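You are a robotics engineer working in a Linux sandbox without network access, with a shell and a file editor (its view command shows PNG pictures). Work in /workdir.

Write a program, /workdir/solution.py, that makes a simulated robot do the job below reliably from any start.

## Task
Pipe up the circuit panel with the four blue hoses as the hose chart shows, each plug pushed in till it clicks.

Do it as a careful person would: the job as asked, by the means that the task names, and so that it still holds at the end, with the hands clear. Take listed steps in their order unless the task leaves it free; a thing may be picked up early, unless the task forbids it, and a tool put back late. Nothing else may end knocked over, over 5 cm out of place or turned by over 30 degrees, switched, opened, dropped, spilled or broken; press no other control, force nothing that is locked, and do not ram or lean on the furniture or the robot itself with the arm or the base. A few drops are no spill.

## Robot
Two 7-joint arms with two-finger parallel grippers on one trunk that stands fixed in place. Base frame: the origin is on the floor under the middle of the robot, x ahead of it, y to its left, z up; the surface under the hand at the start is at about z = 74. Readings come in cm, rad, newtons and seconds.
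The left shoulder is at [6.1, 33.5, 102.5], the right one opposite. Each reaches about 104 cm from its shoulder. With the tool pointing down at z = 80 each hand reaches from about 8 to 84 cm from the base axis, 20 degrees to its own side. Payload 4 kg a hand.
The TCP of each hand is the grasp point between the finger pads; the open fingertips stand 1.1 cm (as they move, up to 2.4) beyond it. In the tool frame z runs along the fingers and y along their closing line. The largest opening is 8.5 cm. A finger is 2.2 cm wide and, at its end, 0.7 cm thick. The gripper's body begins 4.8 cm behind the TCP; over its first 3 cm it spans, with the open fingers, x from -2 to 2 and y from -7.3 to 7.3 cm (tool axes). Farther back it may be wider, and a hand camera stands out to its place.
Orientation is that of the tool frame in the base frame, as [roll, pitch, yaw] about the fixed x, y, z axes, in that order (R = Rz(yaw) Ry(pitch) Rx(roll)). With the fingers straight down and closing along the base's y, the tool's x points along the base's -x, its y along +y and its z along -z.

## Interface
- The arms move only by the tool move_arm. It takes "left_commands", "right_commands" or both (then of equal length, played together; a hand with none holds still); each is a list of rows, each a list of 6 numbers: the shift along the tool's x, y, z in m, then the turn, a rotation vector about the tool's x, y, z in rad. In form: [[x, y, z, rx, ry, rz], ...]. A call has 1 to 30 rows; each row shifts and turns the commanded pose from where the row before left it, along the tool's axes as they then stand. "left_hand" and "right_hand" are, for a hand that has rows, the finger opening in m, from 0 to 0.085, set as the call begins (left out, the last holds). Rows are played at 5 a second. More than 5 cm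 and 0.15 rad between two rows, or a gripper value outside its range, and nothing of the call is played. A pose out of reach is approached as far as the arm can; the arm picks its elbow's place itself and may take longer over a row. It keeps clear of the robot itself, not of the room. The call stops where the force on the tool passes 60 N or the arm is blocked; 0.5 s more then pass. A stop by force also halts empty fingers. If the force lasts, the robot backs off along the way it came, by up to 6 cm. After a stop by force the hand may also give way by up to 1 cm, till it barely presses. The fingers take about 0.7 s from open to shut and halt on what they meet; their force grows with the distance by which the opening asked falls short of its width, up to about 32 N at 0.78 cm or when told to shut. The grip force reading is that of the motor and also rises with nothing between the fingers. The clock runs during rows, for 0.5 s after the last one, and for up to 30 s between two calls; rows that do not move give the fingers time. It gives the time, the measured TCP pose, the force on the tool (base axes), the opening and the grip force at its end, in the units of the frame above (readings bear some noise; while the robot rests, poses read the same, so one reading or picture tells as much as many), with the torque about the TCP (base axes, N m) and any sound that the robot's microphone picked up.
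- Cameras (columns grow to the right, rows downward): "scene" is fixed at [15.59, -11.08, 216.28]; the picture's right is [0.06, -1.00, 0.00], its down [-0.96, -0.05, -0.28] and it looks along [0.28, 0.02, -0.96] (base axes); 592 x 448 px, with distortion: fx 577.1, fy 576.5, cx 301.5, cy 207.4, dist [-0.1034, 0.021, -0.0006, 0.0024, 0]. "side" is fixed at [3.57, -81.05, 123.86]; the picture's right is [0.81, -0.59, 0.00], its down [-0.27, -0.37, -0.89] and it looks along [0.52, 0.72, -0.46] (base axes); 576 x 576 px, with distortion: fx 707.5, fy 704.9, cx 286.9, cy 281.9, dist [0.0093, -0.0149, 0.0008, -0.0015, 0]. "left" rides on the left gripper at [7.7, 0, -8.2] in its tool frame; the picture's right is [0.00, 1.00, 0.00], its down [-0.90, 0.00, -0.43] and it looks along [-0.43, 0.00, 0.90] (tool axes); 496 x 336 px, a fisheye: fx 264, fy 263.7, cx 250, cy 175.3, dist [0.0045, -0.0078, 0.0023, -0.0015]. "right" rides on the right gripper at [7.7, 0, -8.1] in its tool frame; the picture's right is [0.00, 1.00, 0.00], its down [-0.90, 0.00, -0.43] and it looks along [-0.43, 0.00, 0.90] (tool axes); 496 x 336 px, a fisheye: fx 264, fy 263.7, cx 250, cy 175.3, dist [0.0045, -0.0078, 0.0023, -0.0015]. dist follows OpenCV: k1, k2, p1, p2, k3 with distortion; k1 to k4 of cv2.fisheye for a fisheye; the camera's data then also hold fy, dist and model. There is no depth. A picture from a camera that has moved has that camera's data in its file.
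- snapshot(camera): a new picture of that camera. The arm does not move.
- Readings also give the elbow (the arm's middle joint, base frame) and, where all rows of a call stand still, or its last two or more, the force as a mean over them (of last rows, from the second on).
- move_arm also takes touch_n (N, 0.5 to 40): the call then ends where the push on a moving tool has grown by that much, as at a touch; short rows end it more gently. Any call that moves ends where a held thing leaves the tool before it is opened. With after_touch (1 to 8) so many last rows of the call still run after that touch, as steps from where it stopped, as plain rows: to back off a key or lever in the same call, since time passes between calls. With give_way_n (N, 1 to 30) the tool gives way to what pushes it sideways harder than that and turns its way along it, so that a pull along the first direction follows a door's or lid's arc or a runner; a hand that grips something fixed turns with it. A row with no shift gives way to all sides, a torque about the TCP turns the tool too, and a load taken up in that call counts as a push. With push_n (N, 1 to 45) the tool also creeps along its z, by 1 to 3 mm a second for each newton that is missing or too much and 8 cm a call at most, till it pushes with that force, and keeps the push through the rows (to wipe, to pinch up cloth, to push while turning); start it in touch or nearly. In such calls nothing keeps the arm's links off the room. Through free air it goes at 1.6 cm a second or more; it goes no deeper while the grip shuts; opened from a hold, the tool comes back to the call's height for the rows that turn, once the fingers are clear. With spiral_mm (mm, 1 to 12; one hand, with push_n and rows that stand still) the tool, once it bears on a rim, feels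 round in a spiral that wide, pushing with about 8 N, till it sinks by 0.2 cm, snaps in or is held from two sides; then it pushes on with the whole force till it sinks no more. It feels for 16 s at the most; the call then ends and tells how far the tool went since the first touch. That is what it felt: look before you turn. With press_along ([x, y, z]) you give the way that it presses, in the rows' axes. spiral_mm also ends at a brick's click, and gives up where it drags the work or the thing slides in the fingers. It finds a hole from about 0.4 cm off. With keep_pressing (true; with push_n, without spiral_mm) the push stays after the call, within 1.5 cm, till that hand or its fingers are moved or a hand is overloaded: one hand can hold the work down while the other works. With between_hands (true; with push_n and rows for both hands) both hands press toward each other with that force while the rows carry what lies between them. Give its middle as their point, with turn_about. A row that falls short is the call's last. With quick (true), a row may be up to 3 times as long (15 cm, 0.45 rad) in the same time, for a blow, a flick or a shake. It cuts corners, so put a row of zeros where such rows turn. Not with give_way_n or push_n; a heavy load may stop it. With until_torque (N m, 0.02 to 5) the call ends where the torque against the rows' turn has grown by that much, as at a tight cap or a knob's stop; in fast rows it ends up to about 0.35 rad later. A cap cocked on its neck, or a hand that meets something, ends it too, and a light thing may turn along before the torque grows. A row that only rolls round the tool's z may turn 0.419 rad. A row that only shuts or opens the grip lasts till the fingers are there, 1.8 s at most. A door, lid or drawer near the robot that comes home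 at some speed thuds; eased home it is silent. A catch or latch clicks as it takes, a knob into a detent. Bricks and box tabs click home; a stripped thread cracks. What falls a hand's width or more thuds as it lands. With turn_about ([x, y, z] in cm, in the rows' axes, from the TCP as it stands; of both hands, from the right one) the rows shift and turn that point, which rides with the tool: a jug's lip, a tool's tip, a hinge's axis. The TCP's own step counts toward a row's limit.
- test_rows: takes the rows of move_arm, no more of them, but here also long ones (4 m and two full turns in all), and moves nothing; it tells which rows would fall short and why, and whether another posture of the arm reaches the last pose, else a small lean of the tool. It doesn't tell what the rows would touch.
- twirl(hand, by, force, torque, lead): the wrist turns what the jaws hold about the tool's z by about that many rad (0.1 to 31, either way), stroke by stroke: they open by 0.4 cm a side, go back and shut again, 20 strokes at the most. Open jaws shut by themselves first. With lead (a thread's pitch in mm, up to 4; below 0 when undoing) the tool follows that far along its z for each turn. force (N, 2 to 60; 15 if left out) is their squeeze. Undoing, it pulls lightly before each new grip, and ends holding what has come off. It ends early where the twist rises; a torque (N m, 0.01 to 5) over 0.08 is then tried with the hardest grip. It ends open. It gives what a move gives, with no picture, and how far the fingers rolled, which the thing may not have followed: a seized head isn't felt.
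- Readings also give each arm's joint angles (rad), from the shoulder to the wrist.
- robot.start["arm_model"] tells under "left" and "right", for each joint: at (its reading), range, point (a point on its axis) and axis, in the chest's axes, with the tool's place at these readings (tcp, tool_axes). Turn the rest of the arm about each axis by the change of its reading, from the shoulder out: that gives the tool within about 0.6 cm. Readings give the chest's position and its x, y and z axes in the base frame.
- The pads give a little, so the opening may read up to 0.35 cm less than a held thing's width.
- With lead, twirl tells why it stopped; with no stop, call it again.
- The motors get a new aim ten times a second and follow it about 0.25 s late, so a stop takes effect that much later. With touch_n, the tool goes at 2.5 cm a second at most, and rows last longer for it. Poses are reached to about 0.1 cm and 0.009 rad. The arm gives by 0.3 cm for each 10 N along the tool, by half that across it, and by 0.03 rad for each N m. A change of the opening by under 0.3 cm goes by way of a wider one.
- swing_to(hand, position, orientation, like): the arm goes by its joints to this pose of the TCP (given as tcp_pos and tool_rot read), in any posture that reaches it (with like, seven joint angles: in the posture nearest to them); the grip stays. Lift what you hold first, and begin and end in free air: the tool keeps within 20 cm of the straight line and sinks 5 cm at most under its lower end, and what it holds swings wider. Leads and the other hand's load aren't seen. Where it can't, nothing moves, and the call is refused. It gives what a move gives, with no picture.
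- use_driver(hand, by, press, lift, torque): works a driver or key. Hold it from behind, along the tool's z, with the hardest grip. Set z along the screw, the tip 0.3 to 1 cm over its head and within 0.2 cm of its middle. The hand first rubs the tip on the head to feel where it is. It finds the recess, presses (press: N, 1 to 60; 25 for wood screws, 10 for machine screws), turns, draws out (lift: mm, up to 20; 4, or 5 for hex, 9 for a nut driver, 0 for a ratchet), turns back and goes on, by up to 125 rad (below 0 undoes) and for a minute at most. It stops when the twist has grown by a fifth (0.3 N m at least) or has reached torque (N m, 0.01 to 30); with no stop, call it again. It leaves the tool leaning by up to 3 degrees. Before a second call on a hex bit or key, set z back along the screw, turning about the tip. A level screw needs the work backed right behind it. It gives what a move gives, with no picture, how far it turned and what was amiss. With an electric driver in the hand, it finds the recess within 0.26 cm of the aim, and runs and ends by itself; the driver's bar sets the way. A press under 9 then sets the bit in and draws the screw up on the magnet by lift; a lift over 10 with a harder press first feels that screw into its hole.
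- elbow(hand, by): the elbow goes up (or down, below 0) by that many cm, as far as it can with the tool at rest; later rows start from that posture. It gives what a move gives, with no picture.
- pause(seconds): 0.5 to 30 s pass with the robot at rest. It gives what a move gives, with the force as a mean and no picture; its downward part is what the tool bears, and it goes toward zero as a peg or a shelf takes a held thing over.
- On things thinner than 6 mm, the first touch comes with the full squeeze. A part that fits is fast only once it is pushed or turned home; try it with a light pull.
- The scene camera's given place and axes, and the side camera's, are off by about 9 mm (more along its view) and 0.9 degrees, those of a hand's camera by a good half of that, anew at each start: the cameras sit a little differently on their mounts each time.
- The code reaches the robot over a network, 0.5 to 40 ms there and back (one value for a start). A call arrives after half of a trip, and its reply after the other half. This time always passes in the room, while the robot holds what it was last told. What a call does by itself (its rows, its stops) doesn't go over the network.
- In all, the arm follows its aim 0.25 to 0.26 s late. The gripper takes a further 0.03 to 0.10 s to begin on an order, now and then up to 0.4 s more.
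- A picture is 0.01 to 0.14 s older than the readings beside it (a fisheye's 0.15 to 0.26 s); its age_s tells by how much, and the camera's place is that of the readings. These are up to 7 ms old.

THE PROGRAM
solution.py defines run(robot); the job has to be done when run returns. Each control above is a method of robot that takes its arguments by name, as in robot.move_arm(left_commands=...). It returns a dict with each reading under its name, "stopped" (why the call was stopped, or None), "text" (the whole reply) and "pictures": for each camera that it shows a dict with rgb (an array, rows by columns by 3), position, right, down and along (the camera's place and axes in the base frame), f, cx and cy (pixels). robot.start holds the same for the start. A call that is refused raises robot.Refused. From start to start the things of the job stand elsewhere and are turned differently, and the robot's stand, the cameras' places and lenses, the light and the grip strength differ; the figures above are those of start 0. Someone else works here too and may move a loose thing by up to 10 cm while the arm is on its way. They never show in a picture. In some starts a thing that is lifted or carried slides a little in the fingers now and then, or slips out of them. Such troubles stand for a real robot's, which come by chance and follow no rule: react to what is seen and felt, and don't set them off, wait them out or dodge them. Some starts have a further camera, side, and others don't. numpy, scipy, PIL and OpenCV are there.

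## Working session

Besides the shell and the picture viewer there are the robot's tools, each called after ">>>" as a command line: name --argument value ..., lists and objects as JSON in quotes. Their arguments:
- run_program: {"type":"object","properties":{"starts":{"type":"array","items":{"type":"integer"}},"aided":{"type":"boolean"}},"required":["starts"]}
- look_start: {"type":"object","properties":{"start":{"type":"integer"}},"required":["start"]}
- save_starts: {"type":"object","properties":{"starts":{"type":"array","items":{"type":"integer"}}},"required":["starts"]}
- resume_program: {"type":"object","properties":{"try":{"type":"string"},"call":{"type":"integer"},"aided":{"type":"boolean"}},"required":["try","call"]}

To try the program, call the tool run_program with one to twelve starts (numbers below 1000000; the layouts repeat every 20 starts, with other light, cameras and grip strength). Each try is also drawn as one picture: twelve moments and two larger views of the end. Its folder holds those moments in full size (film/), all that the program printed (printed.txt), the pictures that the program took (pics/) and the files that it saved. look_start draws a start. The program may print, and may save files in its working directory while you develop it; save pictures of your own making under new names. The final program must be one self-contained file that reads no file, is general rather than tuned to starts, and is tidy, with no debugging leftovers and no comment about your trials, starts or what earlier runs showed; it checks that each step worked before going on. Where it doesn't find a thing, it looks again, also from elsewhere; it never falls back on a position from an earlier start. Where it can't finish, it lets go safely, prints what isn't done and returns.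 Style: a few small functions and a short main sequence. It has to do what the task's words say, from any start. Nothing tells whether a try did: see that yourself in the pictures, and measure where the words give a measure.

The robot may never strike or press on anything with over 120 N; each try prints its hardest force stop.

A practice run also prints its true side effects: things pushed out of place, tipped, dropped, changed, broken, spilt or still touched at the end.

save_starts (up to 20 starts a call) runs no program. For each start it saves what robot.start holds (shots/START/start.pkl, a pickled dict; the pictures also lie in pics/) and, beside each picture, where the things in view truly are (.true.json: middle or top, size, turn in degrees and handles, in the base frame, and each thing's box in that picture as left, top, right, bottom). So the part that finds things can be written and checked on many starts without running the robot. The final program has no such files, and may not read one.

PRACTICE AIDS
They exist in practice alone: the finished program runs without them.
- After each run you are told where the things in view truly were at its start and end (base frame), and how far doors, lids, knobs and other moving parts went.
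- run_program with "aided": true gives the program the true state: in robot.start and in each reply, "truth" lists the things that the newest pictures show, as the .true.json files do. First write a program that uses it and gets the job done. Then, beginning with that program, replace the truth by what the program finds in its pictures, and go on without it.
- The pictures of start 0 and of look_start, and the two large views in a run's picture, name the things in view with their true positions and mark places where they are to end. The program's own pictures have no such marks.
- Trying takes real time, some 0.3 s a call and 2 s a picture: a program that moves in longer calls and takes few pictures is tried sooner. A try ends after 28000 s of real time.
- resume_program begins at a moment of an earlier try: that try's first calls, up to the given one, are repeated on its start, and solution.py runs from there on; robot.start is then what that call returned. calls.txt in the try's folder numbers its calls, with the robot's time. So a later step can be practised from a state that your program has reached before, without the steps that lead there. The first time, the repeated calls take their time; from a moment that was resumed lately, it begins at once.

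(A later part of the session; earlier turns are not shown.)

View /workdir/runs/006_start0/film.png

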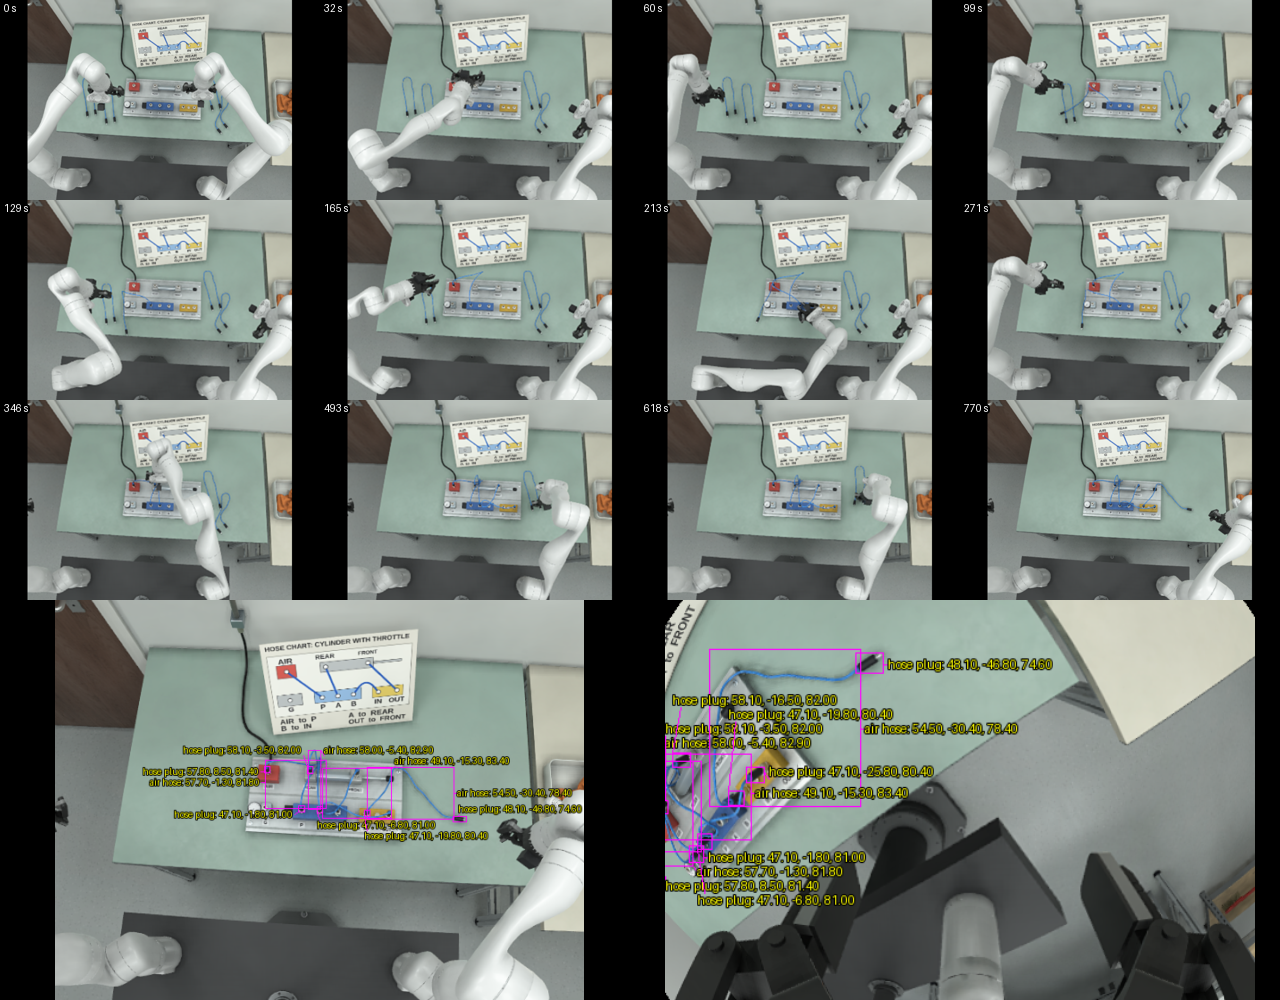

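```bash
cd /workdir && wc -l src/*.py && cat src/a_base.py
```

```text
  230 src/a_base.py
   94 src/b_panel.py
   47 src/c_chart.py
  147 src/d_hoses.py
  154 src/e_plan.py
  180 src/f_act.py
   89 src/g_main.py
  941 total
import collections
import functools
import itertools

import cv2
import numpy as np
from scipy.optimize import least_squares
from scipy.spatial import cKDTree
from scipy.spatial.transform import Rotation

UP = np.array([0.0, 0.0, 1.0])
TABLE_Z = 74.0
SIDE = {"left": 1, "right": -1}
CAMERA_IN_TOOL = np.array([7.7, 0.0, -8.2])


class Trouble(Exception):
    """A step did not work out; the hand has to be freed and the step tried anew."""


# ---------------------------------------------------------------- geometry

def unit(v):
    return v / (np.linalg.norm(v, axis=-1, keepdims=True) + 1e-12)


def turn(axis, degrees):
    return Rotation.from_euler(axis, degrees, degrees=True).as_matrix()


def tool_axes(yaw, lean):
    """Fingers down, then leaned toward the camera's side and turned about the vertical."""
    return turn("z", yaw) @ np.diag([-1.0, 1.0, -1.0]) @ turn("y", lean)


def grid(*axes):
    return np.stack(np.meshgrid(*axes, indexing="ij"), -1)


def chroma(rgb, floor=8):
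    """Redness and blueness against green, which hardly depend on the brightness."""
    log = np.log(rgb.astype(np.float32) + floor)
    return log[..., 0] - log[..., 1], log[..., 2] - log[..., 1]


class View:
    """One picture with its camera; `mount` is the correction of the camera's given place."""

    def __init__(self, picture, mount=None):
        self.picture = picture
        self.rgb = picture["rgb"]
        self.clear = np.ones(self.rgb.shape[:2], np.float32)
        self.mount = np.zeros(6) if mount is None else mount
        u, _, vt = np.linalg.svd(np.array([picture[k] for k in ("right", "down", "along")], float).T)
        self.given = np.array(picture["position"], float), u @ vt

    def place(self, mount=None):
        mount = self.mount if mount is None else mount
        p, R = self.given
        return p + R @ mount[:3], R @ Rotation.from_rotvec(mount[3:]).as_matrix()

    def project(self, points, mount=None):
        p, R = self.place(mount)
        x, y, z = np.moveaxis((points - p) @ R, -1, 0)
        k = self.picture["dist"]
        if self.picture["model"] == "fisheye":
            r = np.hypot(x, y) + 1e-9
            angle = np.minimum(np.arctan2(r, z), 1.6)
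            scale = angle * np.polyval([k[3], k[2], k[1], k[0], 1], angle ** 2) / r
            u, v = x * scale, y * scale
        else:
            x, y = (np.clip(c / np.maximum(z, 1e-3), -1.2, 1.2) for c in (x, y))
            r2 = x * x + y * y
            scale = np.polyval([k[4], k[1], k[0], 1], r2)
            u = x * scale + 2 * k[2] * x * y + k[3] * (r2 + 2 * x * x)
            v = y * scale + 2 * k[3] * x * y + k[2] * (r2 + 2 * y * y)
        return np.stack([self.picture["f"] * u + self.picture["cx"], self.picture["fy"] * v + self.picture["cy"]], -1)

    def paint(self, image, points, value):
        """Fills the outline of the convex body with these points in a map of this picture."""
        cv2.fillConvexPoly(image, cv2.convexHull(np.rint(self.project(points)).astype(np.int32)), value)

    def maps(self):
        """For each pixel: how black it is, how much it looks like a hose, and whether the view is clear."""
        value = self.rgb.max(2).astype(np.float32)
        around = cv2.morphologyEx(cv2.GaussianBlur(value, (0, 0), 1.5), cv2.MORPH_CLOSE, np.ones((41, 41)))
        black = np.clip((0.76 - value / np.maximum(around, 0.7 * np.median(value))) / 0.46, 0, 1)
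        red, blue = chroma(cv2.GaussianBlur(self.rgb, (0, 0), 0.7), 25)
        hose = cv2.morphologyEx(blue - red, cv2.MORPH_TOPHAT, np.ones((13, 13))) * np.clip((blue - red) / 0.2, 0, 1)
        hose = np.clip(hose / max(0.3, np.percentile(hose, 99.7)), 0, 1)
        return (np.dstack([black * (1 - hose), hose, np.ones_like(hose)]) * self.clear[..., None]).astype(np.float32)

    def sample(self, image, points, outside=0.0):
        """The values of a map of this picture at points of the room."""
        uv = self.project(points).astype(np.float32).reshape(-1, 2)
        rows = np.resize(uv, (len(uv) // 1000 + 1, min(len(uv), 1000), 2))
        values = cv2.remap(image, rows[..., 0], rows[..., 1], cv2.INTER_LINEAR, borderValue=(outside,) * 4)
        return values.reshape(-1, *image.shape[2:])[:len(uv)].reshape(*points.shape[:-1], *image.shape[2:])


# ---------------------------------------------------------------- arms

class Chain:
    """The kinematics of one arm, for many sets of joint angles at once."""

    def __init__(self, start, name):
        model = start["arm_model"][name]
        origin, axes = np.array(start["chest position"]), np.array(start["chest axes"])
        self.at, self.range = np.array(model["at"]), np.array(model["range"])
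        self.point, self.axis = np.array(model["point"]) @ axes + origin, unit(np.array(model["axis"]) @ axes)
        self.tcp, self.tool = np.array(model["tcp"]) @ axes + origin, (np.array(model["tool_axes"]) @ axes).T

    def forward(self, q):
        """TCP, tool axes, and a point and the direction of each joint's axis."""
        R, t = np.tile(np.eye(3), (len(q), 1, 1)), np.zeros((len(q), 3))
        points, axes = [], []
        for point, axis, angle in zip(self.point, self.axis, (q - self.at).T):
            points.append(R @ point + t)
            axes.append(R @ axis)
            R = R @ Rotation.from_rotvec(angle[:, None] * axis).as_matrix()
            t = points[-1] - R @ point
        return R @ self.tcp + t, R @ self.tool, np.stack(points, 1), np.stack(axes, 1)

    def step(self, q, p, R, damping=1e-3):
        """The least joint motion toward a pose, and how far off the pose was."""
        tcp, tool, points, axes = self.forward(q)
        twist = Rotation.from_matrix(R @ tool.transpose(0, 2, 1)).as_rotvec()
        error = np.concatenate([(p - tcp) / 30, twist], 1)
        J = np.concatenate([np.cross(axes, tcp[:, None] - points) / 30, axes], 2)
        dq = (J @ np.linalg.solve(J.transpose(0, 2, 1) @ J + damping * np.eye(6), error[..., None]))[..., 0]
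        return q + dq / np.maximum(1, np.abs(dq).max(1, keepdims=True) / 0.5), np.linalg.norm(error, axis=1)

    def margin(self, q):
        """How far the joints are from their stops, and the elbow from being stretched."""
        return np.minimum(np.minimum(q - self.range[:, 0], self.range[:, 1] - q).min(-1), q[..., 3] - 0.25)

    def postures(self, p, R, near):
        """Elbow-up postures that reach a pose, with the elbow in many places."""
        q = np.array([near] + [[0.5 * s, 0.7, s, 1.4, -0.5 * s, 1.4, roll]
                               for s in np.linspace(-1.8, 1.8, 13) for roll in (-2.2, 0, 2.2)])
        for _ in range(25):
            q, error = self.step(q, p, R)
        q = (q + np.pi) % (2 * np.pi) - np.pi
        found = []
        for posture in q[(error < 2e-3) & (self.margin(q) > 0.1) & (q[:, 1] > 0) & (q[:, 5] > 0.15)]:
            if all(np.abs(posture - other).max() > 0.2 for other in found):
                found.append(posture)
        return np.array(found).reshape(-1, 7)


def finger_boxes(width):
    """Boxes (low corner, high corner) in tool axes that hold the two fingers at an opening."""
    h = width / 2
    dz = np.sqrt(5.75 ** 2 - (h - 0.55) ** 2) - 5.72
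    one = np.array([[(-1.1, h, dz - 1.35), (1.1, h + 0.8, dz + 2.38)], [(-1.35, h + 0.5, dz - 1.4), (1.35, h + 1.5, dz + 0.7)],
                    [(-1.95, h, dz - 3.4), (1.95, h + 3.2, dz - 1.3)], [(-1.95, 0, -5), (1.95, min(h + 4.6, 7.3), dz - 3.4)]])
    return np.concatenate([one, np.sort(one * [1, -1, 1], 1)])


def box_points(box, spacing):
    """Points on the faces of a box."""
    points = grid(*[np.linspace(low, high, int((high - low) / spacing) + 2) for low, high in zip(*box)]).reshape(-1, 3)
    return points[((points == box[0]) | (points == box[1])).any(1)]


def rows_through(poses, step):
    """Rows for move_arm that lead in straight pieces from the first pose through the others."""
    rows = []
    for (p0, R0), (p1, R1) in zip(poses, poses[1:]):
        twist = Rotation.from_matrix(R0.T @ R1).as_rotvec()
        n = int(max(np.linalg.norm(p1 - p0) / step, np.linalg.norm(twist) / 0.14)) + 1
        for i in range(n):
            R = R0 @ Rotation.from_rotvec(twist * i / n).as_matrix()
            rows.append(np.r_[(p1 - p0) @ R / (100 * n), twist / n].tolist())
    return rows


class Hand:
    """One arm with its gripper and camera."""

    def __init__(self, robot, name):
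        self.robot, self.name, self.side = robot, name, SIDE[name]
        self.chain = Chain(robot.start, name)
        self.mount = np.zeros(6)
        self.reply = robot.start
        self.heard = []

    def read(self, what):
        return np.array(self.reply[f"{self.name}_{what}"], float)

    def pose(self):
        return self.read("tcp_pos"), Rotation.from_euler("xyz", self.read("tool_rot")).as_matrix()

    def note(self, reply):
        self.reply = reply
        self.heard += [line for line in reply["text"].splitlines() if line.startswith("heard")]
        return reply["stopped"]

    def play(self, rows, width=None, **options):
        """Plays the rows; returns why they were stopped, if they were."""
        if width is not None:
            options[f"{self.name}_hand"] = width / 100
        for i in range(0, len(rows), 30):
            stopped = self.note(self.robot.move_arm(**{f"{self.name}_commands": rows[i:i + 30]}, **options))
            if stopped:
                return stopped
        return None

    def go(self, *poses, step=4.5, rest=0, **options):
        return self.play(rows_through([self.pose(), *poses], step) + [[0] * 6] * rest, **options)

    def rest(self, rows=1, **options):
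        self.play([[0] * 6] * rows, **options)

    def swing(self, posture):
        """Goes to a posture by the joints; returns whether it got there."""
        p, R = (x[0] for x in self.chain.forward(posture[None])[:2])
        try:
            return not self.note(self.robot.swing_to(hand=self.name, position=p.tolist(), like=posture.tolist(),
                                                     orientation=Rotation.from_matrix(R).as_euler("xyz").tolist()))
        except self.robot.Refused:
            return False

    def look(self):
        view = View(self.robot.snapshot(camera=self.name)["pictures"][self.name], self.mount)
        p, R = self.pose()
        for box in finger_boxes(float(self.read("width"))):
            view.paint(view.clear, p + box_points(box, 1.0) @ R.T, 0)
        return view
```

```bash
cd /workdir && cat src/b_panel.py src/c_chart.py src/d_hoses.py
```

```text
# ---------------------------------------------------------------- the panel
# Panel axes: origin on the table under port A, x toward the chart, y toward the gauge.

PORTS = {"AIR": (10.7, 15.3, 6.65), "REAR": (11.0, 3.3, 7.25), "FRONT": (11.0, -9.7, 7.25), "G": (0.2, 15.3, 5.85),
         "P": (0, 5, 6.25), "A": (0, 0, 6.25), "B": (0, -5, 6.25), "IN": (0, -13, 5.65), "OUT": (0, -19, 5.65)}
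PARTS = {"plate": (5.1, -1.2, 11.2, 22.0, 1.25), "air": (10.7, 15.3, 2.2, 2.8, 4.85), "valve": (0, 0, 2.0, 7.5, 4.45),
         "throttle": (0, -16, 1.8, 5.0, 3.85), "coil": (0, 8.7, 1.5, 1.2, 4.1), "gauge": (0.2, 17, 1.8, 3.2, 4.1),
         "rear": (11, 3.3, 1.6, 1.6, 5.45), "front": (11, -9.7, 1.6, 1.6, 5.45), "barrel": (11, -3.2, 1.2, 5, 4.8),
         "rod": (11, -15, 0.4, 4, 3.9), "knob": (11, -19.3, 0.9, 1.2, 4.4)}  # middle, half sizes, height


def block_colours(rgb):
    """Maps of what is red, blue and yellow."""
    red, blue = chroma(rgb)
    return np.stack([(red > 0.5) & (blue > -0.45), (blue > 0.22) & (red < -0.25),
                     (blue < -0.42) & (red > -0.05) & (red < 0.45)], -1).astype(np.float32)


def panel_roughly(views):
    """(x, y, z, yaw) of the panel from its three coloured blocks, or None."""
    floor = grid(np.arange(15, 75, 0.5), np.arange(-50, 50, 0.5), [TABLE_Z + 4.4])[:, :, 0]
    colours = np.max([view.sample(block_colours(view.rgb), floor) for view in views], 0)
    around = grid(*[np.arange(-48, 49) * 0.5] * 2)
    best, found = 0.35, None
    for yaw in range(-30, 31, 2):
        local, score = around @ turn("z", yaw)[:2, :2], 0
        for k, part in enumerate(("air", "valve", "throttle")):
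            beyond = (np.abs(local - PARTS[part][:2]) - PARTS[part][2:4]).max(-1)
            inside, rim = beyond < 0, (beyond >= 0) & (beyond < 2)
            kernel = inside / inside.sum() - rim / rim.sum()
            score = score + cv2.filter2D(colours[..., k], -1, kernel, borderType=cv2.BORDER_CONSTANT) / 3
        if score.max() > best:
            best, found = score.max(), np.r_[floor.reshape(-1, 3)[score.argmax(), :2], TABLE_Z, yaw]
    return found


def on_panel(panel, points):
    return np.asarray(points, float) @ turn("z", panel[3]).T + panel[:3]


def part_points(panel, name):
    x, y, half_x, half_y, top = PARTS[name]
    return on_panel(panel, box_points([(x - half_x, y - half_y, 1.25), (x + half_x, y + half_y, top)], 1.0))


def ground(panel, points, margin=0.0):
    """The height of the table or the panel under points, with the panel's parts widened by a margin."""
    local = (points - panel[:3]) @ turn("z", panel[3])
    height = np.zeros(points.shape[:-1])
    for x, y, half_x, half_y, top in [*PARTS.values(), *[(x, y, 0.75, 0.75, z) for x, y, z in PORTS.values()]]:
        inside = (np.abs(local[..., 0] - x) < half_x + margin) & (np.abs(local[..., 1] - y) < half_y + margin)
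        height = np.maximum(height, inside * top)
    return panel[2] + height


def sight_bore(view, port, reach):
    """The pixel of the dark bore in its bright ring within reach of a port's place, or None."""
    ticks = np.arange(-round(reach / 0.04) - 14, round(reach / 0.04) + 15) * 0.04
    patch = view.sample(view.rgb.mean(2, dtype=np.float32), port + grid(ticks, ticks, [0])[:, :, 0])
    radius = np.linalg.norm(grid(*[np.arange(-14, 15) * 0.04] * 2), axis=-1)
    ring = np.clip((radius - 0.32) / 0.25 + 0.5, 0, 1).astype(np.float32)
    scores = cv2.matchTemplate(patch, ring, cv2.TM_CCOEFF_NORMED, mask=(radius < 0.56).astype(np.float32))
    scores = np.where(np.abs(scores) <= 1, scores, 0)
    i, j = np.unravel_index(scores[2:-2, 2:-2].argmax(), (len(scores) - 4,) * 2)
    near = scores[i:i + 5, j:j + 5]
    if near[2, 2] < max(0.85, near.max()):
        return None
    spot = np.average(grid(np.arange(i, i + 5), np.arange(j, j + 5)), (0, 1), np.maximum(near - near.max() + 0.04, 0))
    return view.project(port + np.r_[(spot - len(scores) // 2) * 0.04, 0])


def fit_panel(panel, views, mounts):
    """Fits the panel's place and the cameras' mounts (in place) to the bores that the views show.

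    Returns the panel and, for each mount, the number of bores that agree with it."""
    owner = [next(k for k, mount in enumerate(mounts) if view.mount is mount) for view in views]
    for reach, scale in ((1.8, 2.0), (0.6, 0.5), (0.3, 0.3)):
        sights = [(k, view, i, sight_bore(view, port, reach)) for k, view in zip(owner, views)
                  for i, port in enumerate(on_panel(panel, list(PORTS.values())))]
        sights = [sight for sight in sights if sight[3] is not None]

        def misfit(x):
            ports, trial = on_panel(x[:4], list(PORTS.values())), x[4:].reshape(-1, 6)
            return np.concatenate([(trial * [0.1, 0.1, 0.1, 6, 6, 6]).ravel()]
                                  + [view.project(ports[i], trial[k]) - uv for k, view, i, uv in sights])

        fit = least_squares(misfit, np.concatenate([panel, *mounts]), loss="cauchy", f_scale=scale, x_scale="jac")
        panel = fit.x[:4]
        for mount, value in zip(mounts, fit.x[4:].reshape(-1, 6)):
            mount[:] = value
    good = np.abs(fit.fun[6 * len(mounts):]).reshape(-1, 2).max(1) < 0.7
    return panel, np.bincount([sight[0] for sight, ok in zip(sights, good) if ok], minlength=len(mounts))


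# ---------------------------------------------------------------- the chart
# It leans back on its stand and shows the panel a little smaller. Its place is (x, y, yaw) of its lower edge.

CHART_LEAN, CHART_SCALE, CHART_ORIGIN = np.radians(29), 0.885, np.array([12.0, 1.0])


def on_chart(chart, points):
    """Where the chart (or each of many charts) shows these points of the panel."""
    up, left = np.moveaxis(points * CHART_SCALE + CHART_ORIGIN, -1, 0)
    x, y, yaw = (c.reshape(c.shape + (1,) * up.ndim) for c in np.moveaxis(chart, -1, 0))
    back, cos, sin = up * np.sin(CHART_LEAN), np.cos(np.radians(yaw)), np.sin(np.radians(yaw))
    return np.stack(np.broadcast_arrays(x + back * cos - left * sin, y + back * sin + left * cos,
                                        TABLE_Z + up * np.cos(CHART_LEAN)), -1)


def find_chart(view, panel):
    """The chart's place from the three coloured blocks drawn on it, or None."""
    red, blue = chroma(cv2.GaussianBlur(view.rgb, (0, 0), 0.8))
    square = np.array([(1, 0.6), (1, -0.6), (-1, 0.6), (-1, -0.6), (0.6, 1), (-0.6, 1), (0.6, -1), (-0.6, -1)])
    charts = grid(panel[0] + np.arange(13, 50, 1.5), np.arange(-45, 45, 1.5), np.arange(-40, 41, 5)).reshape(-1, 3)
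    for gap, step in ((1.1, 0.4), (0.6, 0.1), (0.4, 0)):
        score = 1
        for part, colour in (("air", red), ("valve", blue - red), ("throttle", -blue)):
            middle, half = np.reshape(PARTS[part][:4], (2, 2))
            inside, outside = (view.sample(colour, on_chart(charts, middle + square * (half + d))) for d in (-gap, gap))
            score = score * np.maximum(np.sort(inside - outside)[:, :7].mean(1), 0)
        chart = charts[score.argmax()]
        charts = chart + grid(*[np.arange(-5, 6) * step] * 3).reshape(-1, 3) * [1, 1, 3]
    return chart if score.max() > 0.02 else None


def read_chart(view, chart):
    """The four pairs of ports that the chart joins by straight or bowed blue lines, or None."""
    red, blue = chroma(view.rgb)
    lines = cv2.dilate(cv2.morphologyEx(blue - red, cv2.MORPH_TOPHAT, np.ones((9, 9))), np.ones((3, 3)))
    t, bows = np.linspace(0, 1, 40)[:, None], np.arange(-8, 8.1, 0.25)[:, None, None]
    strength = {}
    for pair in itertools.combinations(PORTS, 2):
        a, b = (np.array(PORTS[name][:2], float) for name in pair)
        paths = a + t * (b - a) + 4 * t * (1 - t) * bows * unit(b - a)[::-1] * [1, -1]
        between = np.minimum(t, 1 - t)[:, 0] * np.linalg.norm(b - a) > 1.1
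        strength[pair] = np.percentile(view.sample(lines, on_chart(chart, paths[:, between])), 6, axis=1).max()
    best = sorted(strength, key=strength.get, reverse=True)
    distinct = strength[best[3]] > max(0.15, 2.5 * strength[best[4]])
    return best[:4] if distinct and len(set(sum(best[:4], ()))) == 8 else None


# ---------------------------------------------------------------- plugs and hoses
# A plug's place is (x, y, z, yaw, pitch): the middle of its black body and the way its tip points.

PLUG_RADIUS, PLUG_TIP, PLUG_TAIL, SEATED = 0.65, 2.3, 1.65, 1.3
HOSE_LENGTH, HALF_STEPS = 44.7, 30


def tip_way(plug):
    yaw, pitch = np.radians(np.moveaxis(plug[..., 3:], -1, 0))
    return np.stack([np.cos(yaw) * np.cos(pitch), np.sin(yaw) * np.cos(pitch), np.sin(pitch)], -1)


def plug_likeness(views, plugs):
    """How well each of these places fits a black barrel with a hose behind it; about 1 for a true plug."""
    middle, axis = plugs[:, None, :3], tip_way(plugs)[:, None]
    length, across = grid([-1.0, -0.35, 0.35, 1.0], [-1, 1]).reshape(-1, 2, 1).transpose(1, 0, 2)
    end, beside = grid([-1, 1], [-0.45, 0.45]).reshape(-1, 2, 1).transpose(1, 0, 2)
    total, weight = 0, 0
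    for view in views:
        sight = middle - view.place()[0]
        normal = np.cross(axis, unit(sight))
        sine = np.maximum(np.linalg.norm(normal, axis=-1, keepdims=True), 0.3)
        cosine = (axis * unit(sight)).sum(-1, keepdims=True)
        normal, bulge = unit(normal), 0.47 * np.where(end > 0, np.abs(cosine), -cosine)
        outline = [np.concatenate([length * axis + across * (PLUG_RADIUS + gap) * normal,
                                   end * (1.3 + (bulge + gap) / sine) * axis + beside * normal], 1) for gap in (-0.22, 0.22)]
        inside, outside, line = (view.sample(view.maps, middle + points) for points in
                                 (*outline, np.array([[-2.0], [-2.6], [-3.2], [2.0]]) * axis))
        edge = inside[..., 0] - outside[..., 0]
        score = 0.6 * (edge + 0.4 * inside[..., 1])[:, :8].mean(1) + 0.4 * edge[:, 8:].mean(1) + line[..., 1] @ [0.15, 0.1, 0.05, -0.1]
        seen = outside[..., 2].min(1) * 900 / (sight[:, 0] ** 2).sum(1).clip(400)
        total, weight = total + seen * score, weight + seen
    return total / (weight + 0.1)


def fit_plug(views, panel, plug, spread):
    """The best place near a guess, and its likeness; a plug that can lie flat is taken to do so."""
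    fits = []
    for flat in (True, False):
        best, random = np.array(plug, float), np.random.default_rng(0)
        for shrink in 0.7 ** np.arange(8):
            trials = best + random.normal(size=(200, 5)) * shrink * [spread, spread, spread, 15, 15]
            lowest = ground(panel, trials[:, :3]) + PLUG_RADIUS
            trials[:, 2], trials[:, 4] = (lowest, 0) if flat else (np.maximum(trials[:, 2], lowest), trials[:, 4])
            best = trials[np.argsort(-plug_likeness(views, trials))[:15]].mean(0)
        fits.append((best, plug_likeness(views, best[None])[0]))
    return fits[0] if fits[0][1] > fits[1][1] - 0.06 else fits[1]


def find_plugs(views, panel):
    """The places of the plugs that the views show on the table and the panel."""
    space = grid(panel[0] + np.arange(-22, 36, 0.5), np.arange(-70, 70, 0.5), panel[2] + np.arange(0.65, 9, 0.6))
    black, _, clear = np.moveaxis([view.sample(cv2.blur(view.maps, (3, 3)), space) for view in views], -1, 0)
    dark = np.where(clear.sum(0) > 1.9, (black + 1 - clear).min(0), 0) * (space[..., 2] > ground(panel, space) + 0.4)
    dark = cv2.blur(dark.astype(np.float32), (2, 2), anchor=(0, 0)) * 0.3 + dark * 0.7
    seeds = space[dark > 0.6]
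    ways = grid(np.arange(0, 360, 20), [-50, -25, 0, 25]).reshape(-1, 2)
    trials = np.concatenate([np.repeat(seeds, len(ways), 0), np.tile(ways, (len(seeds), 1))], 1)
    likeness = plug_likeness(views, trials) if len(trials) else np.zeros(1)
    fits = []
    while likeness.max() > 0.45:
        seed = trials[likeness.argmax()]
        fits.append(fit_plug(views, panel, seed, 0.4))
        likeness[np.linalg.norm((trials[:, :3] - seed[:3]) * [1, 1, 0.3], axis=1) < 1.3] = 0
    plugs, known = [], [part_points(panel, name).mean(0) + 0.6 * UP for name in ("coil", "knob")]
    for plug, score in sorted(fits, key=lambda fit: -fit[1]):
        offsets = np.array(known) - plug[:3]
        in_line = any(np.linalg.norm(np.cross(offsets, unit(plug[:3] - view.place()[0])), axis=1).min() < 1.4 for view in views)
        if score > (0.85 if in_line else 0.6) and np.linalg.norm(offsets, axis=1).min() > 1.2:
            plugs.append(plug)
            known.append(plug[:3])
    return plugs


def follow_hose(evidence, panel, plug):
    """Many trial paths from a plug to the middle of its hose, with their scores and last directions."""
    bends = grid(np.radians([-38, -26, -15, -6, 0, 6, 15, 26, 38]), np.radians([-35, -14, 0, 14, 35])).reshape(-1, 2)
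    ways, scores = -tip_way(plug)[None], np.zeros(1)
    paths = (plug[:3] + PLUG_TAIL * ways)[:, None]
    for _ in range(HALF_STEPS):
        across = unit(np.cross(ways, UP) + [1e-6, 0, 0])[:, None]
        trials = unit(ways[:, None] + np.tan(bends[:, :1]) * across + np.tan(bends[:, 1:]) * np.cross(across, ways[:, None]))
        points = paths[:, -1:] + HOSE_LENGTH / 2 / HALF_STEPS * trials
        height = points[..., 2] - ground(panel, points, -0.2) - 0.2
        hose, weight = np.moveaxis(sum(view.sample(image, points) for view, image in evidence), -1, 0)
        gain = (hose + 0.12) / (weight + 0.3)
        gain -= 0.7 * (bends ** 2).sum(1) + 0.012 * height.clip(0, 8) + 2 * (-height - 0.1).clip(0)
        points, trials, totals = points.reshape(-1, 3), trials.reshape(-1, 3), (scores[:, None] + gain).ravel()
        keep = best_of_each(np.c_[points, trials] * 2, totals, 1)[:2500]
        retraced = np.linalg.norm((paths[keep // len(bends), :-3] - points[keep, None]) * [1, 1, 0.25], axis=2) < 0.65
        totals[keep] -= 0.5 * retraced.any(1)
        keep = keep[best_of_each(points[keep] / 2, totals[keep], 25)[:500]]
        paths, ways, scores = np.concatenate([paths[keep // len(bends)], points[keep, None]], 1), trials[keep], totals[keep]
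    return paths, scores, ways


def best_of_each(cells, scores, count):
    """The indices of the few best scores in each cell of a unit grid, the best first."""
    keys = np.rint(cells).astype(np.int64) @ 1000 ** np.arange(cells.shape[1], dtype=np.int64)
    order = np.lexsort((-scores, keys))
    order = order[np.arange(len(order)) - np.searchsorted(keys[order], keys[order]) < count]
    return order[np.argsort(-scores[order])]


def join_halves(one, other):
    """The rating (near 0.8 for a true hose) and the course of the best hose made of two halves."""
    gaps = np.linalg.norm(one[0][:, None, -1] - other[0][:, -1], axis=2)
    ratings = one[1][:, None] + other[1] - 3 * gaps.clip(0.3, 8) - 3 * (1 + one[2] @ other[2].T)
    j = ratings.argmax(1)
    shared = np.linalg.norm(one[0][:, :-2, None] - other[0][j, None, :-2], axis=3).min(2) < 0.5
    ratings = ratings.max(1) - 0.4 * shared.sum(1)
    i = ratings.argmax()
    return ratings[i] / (2 * HALF_STEPS), np.concatenate([one[0][i], other[0][j[i], -2::-1]])


def hose_evidence(view, panel):
    """How much each pixel speaks for a hose, and its weight; the fingers and the blue valve have none."""
    image, weight = cv2.GaussianBlur(view.maps[..., 1], (0, 0), 0.8), view.clear.copy()
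    view.paint(weight, part_points(panel, "valve"), 0)
    return np.dstack([weight * image / np.maximum(cv2.dilate(image, np.ones((5, 5))), 0.3), weight])


def pair_up(views, panel, ends):
    """Which of these plugs belong together: a list of (one index, the other, the hose's course)."""
    evidence = [(view, hose_evidence(view, panel)) for view in views]
    halves = [follow_hose(evidence, panel, end) for end in ends]
    joined = {}
    for i, j in itertools.combinations(range(len(ends)), 2):
        rating, course = join_halves(halves[i], halves[j])
        folded = np.linalg.norm((ends[i] - ends[j])[:3]) < 7 and tip_way(ends[i]) @ tip_way(ends[j]) > 0.7 and ends[i][4] > -80
        joined[i, j] = rating - 0.55 + 0.05 * folded, course
    trace("ratings", {k: round(float(v[0]), 2) for k, v in joined.items() if v[0] > -0.05})  #D

    def best(left):
        if len(left) < 2:
            return 0, []
        options = [best(left[1:])]
        for j in left[1:]:
            gain, course = joined[left[0], j]
            if gain > 0:
                rest = best([k for k in left[1:] if k != j])
                options.append((rest[0] + gain, rest[1] + [(left[0], j, course)]))
        return max(options, key=lambda option: option[0])

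    return best(list(range(len(ends))))[1]
```

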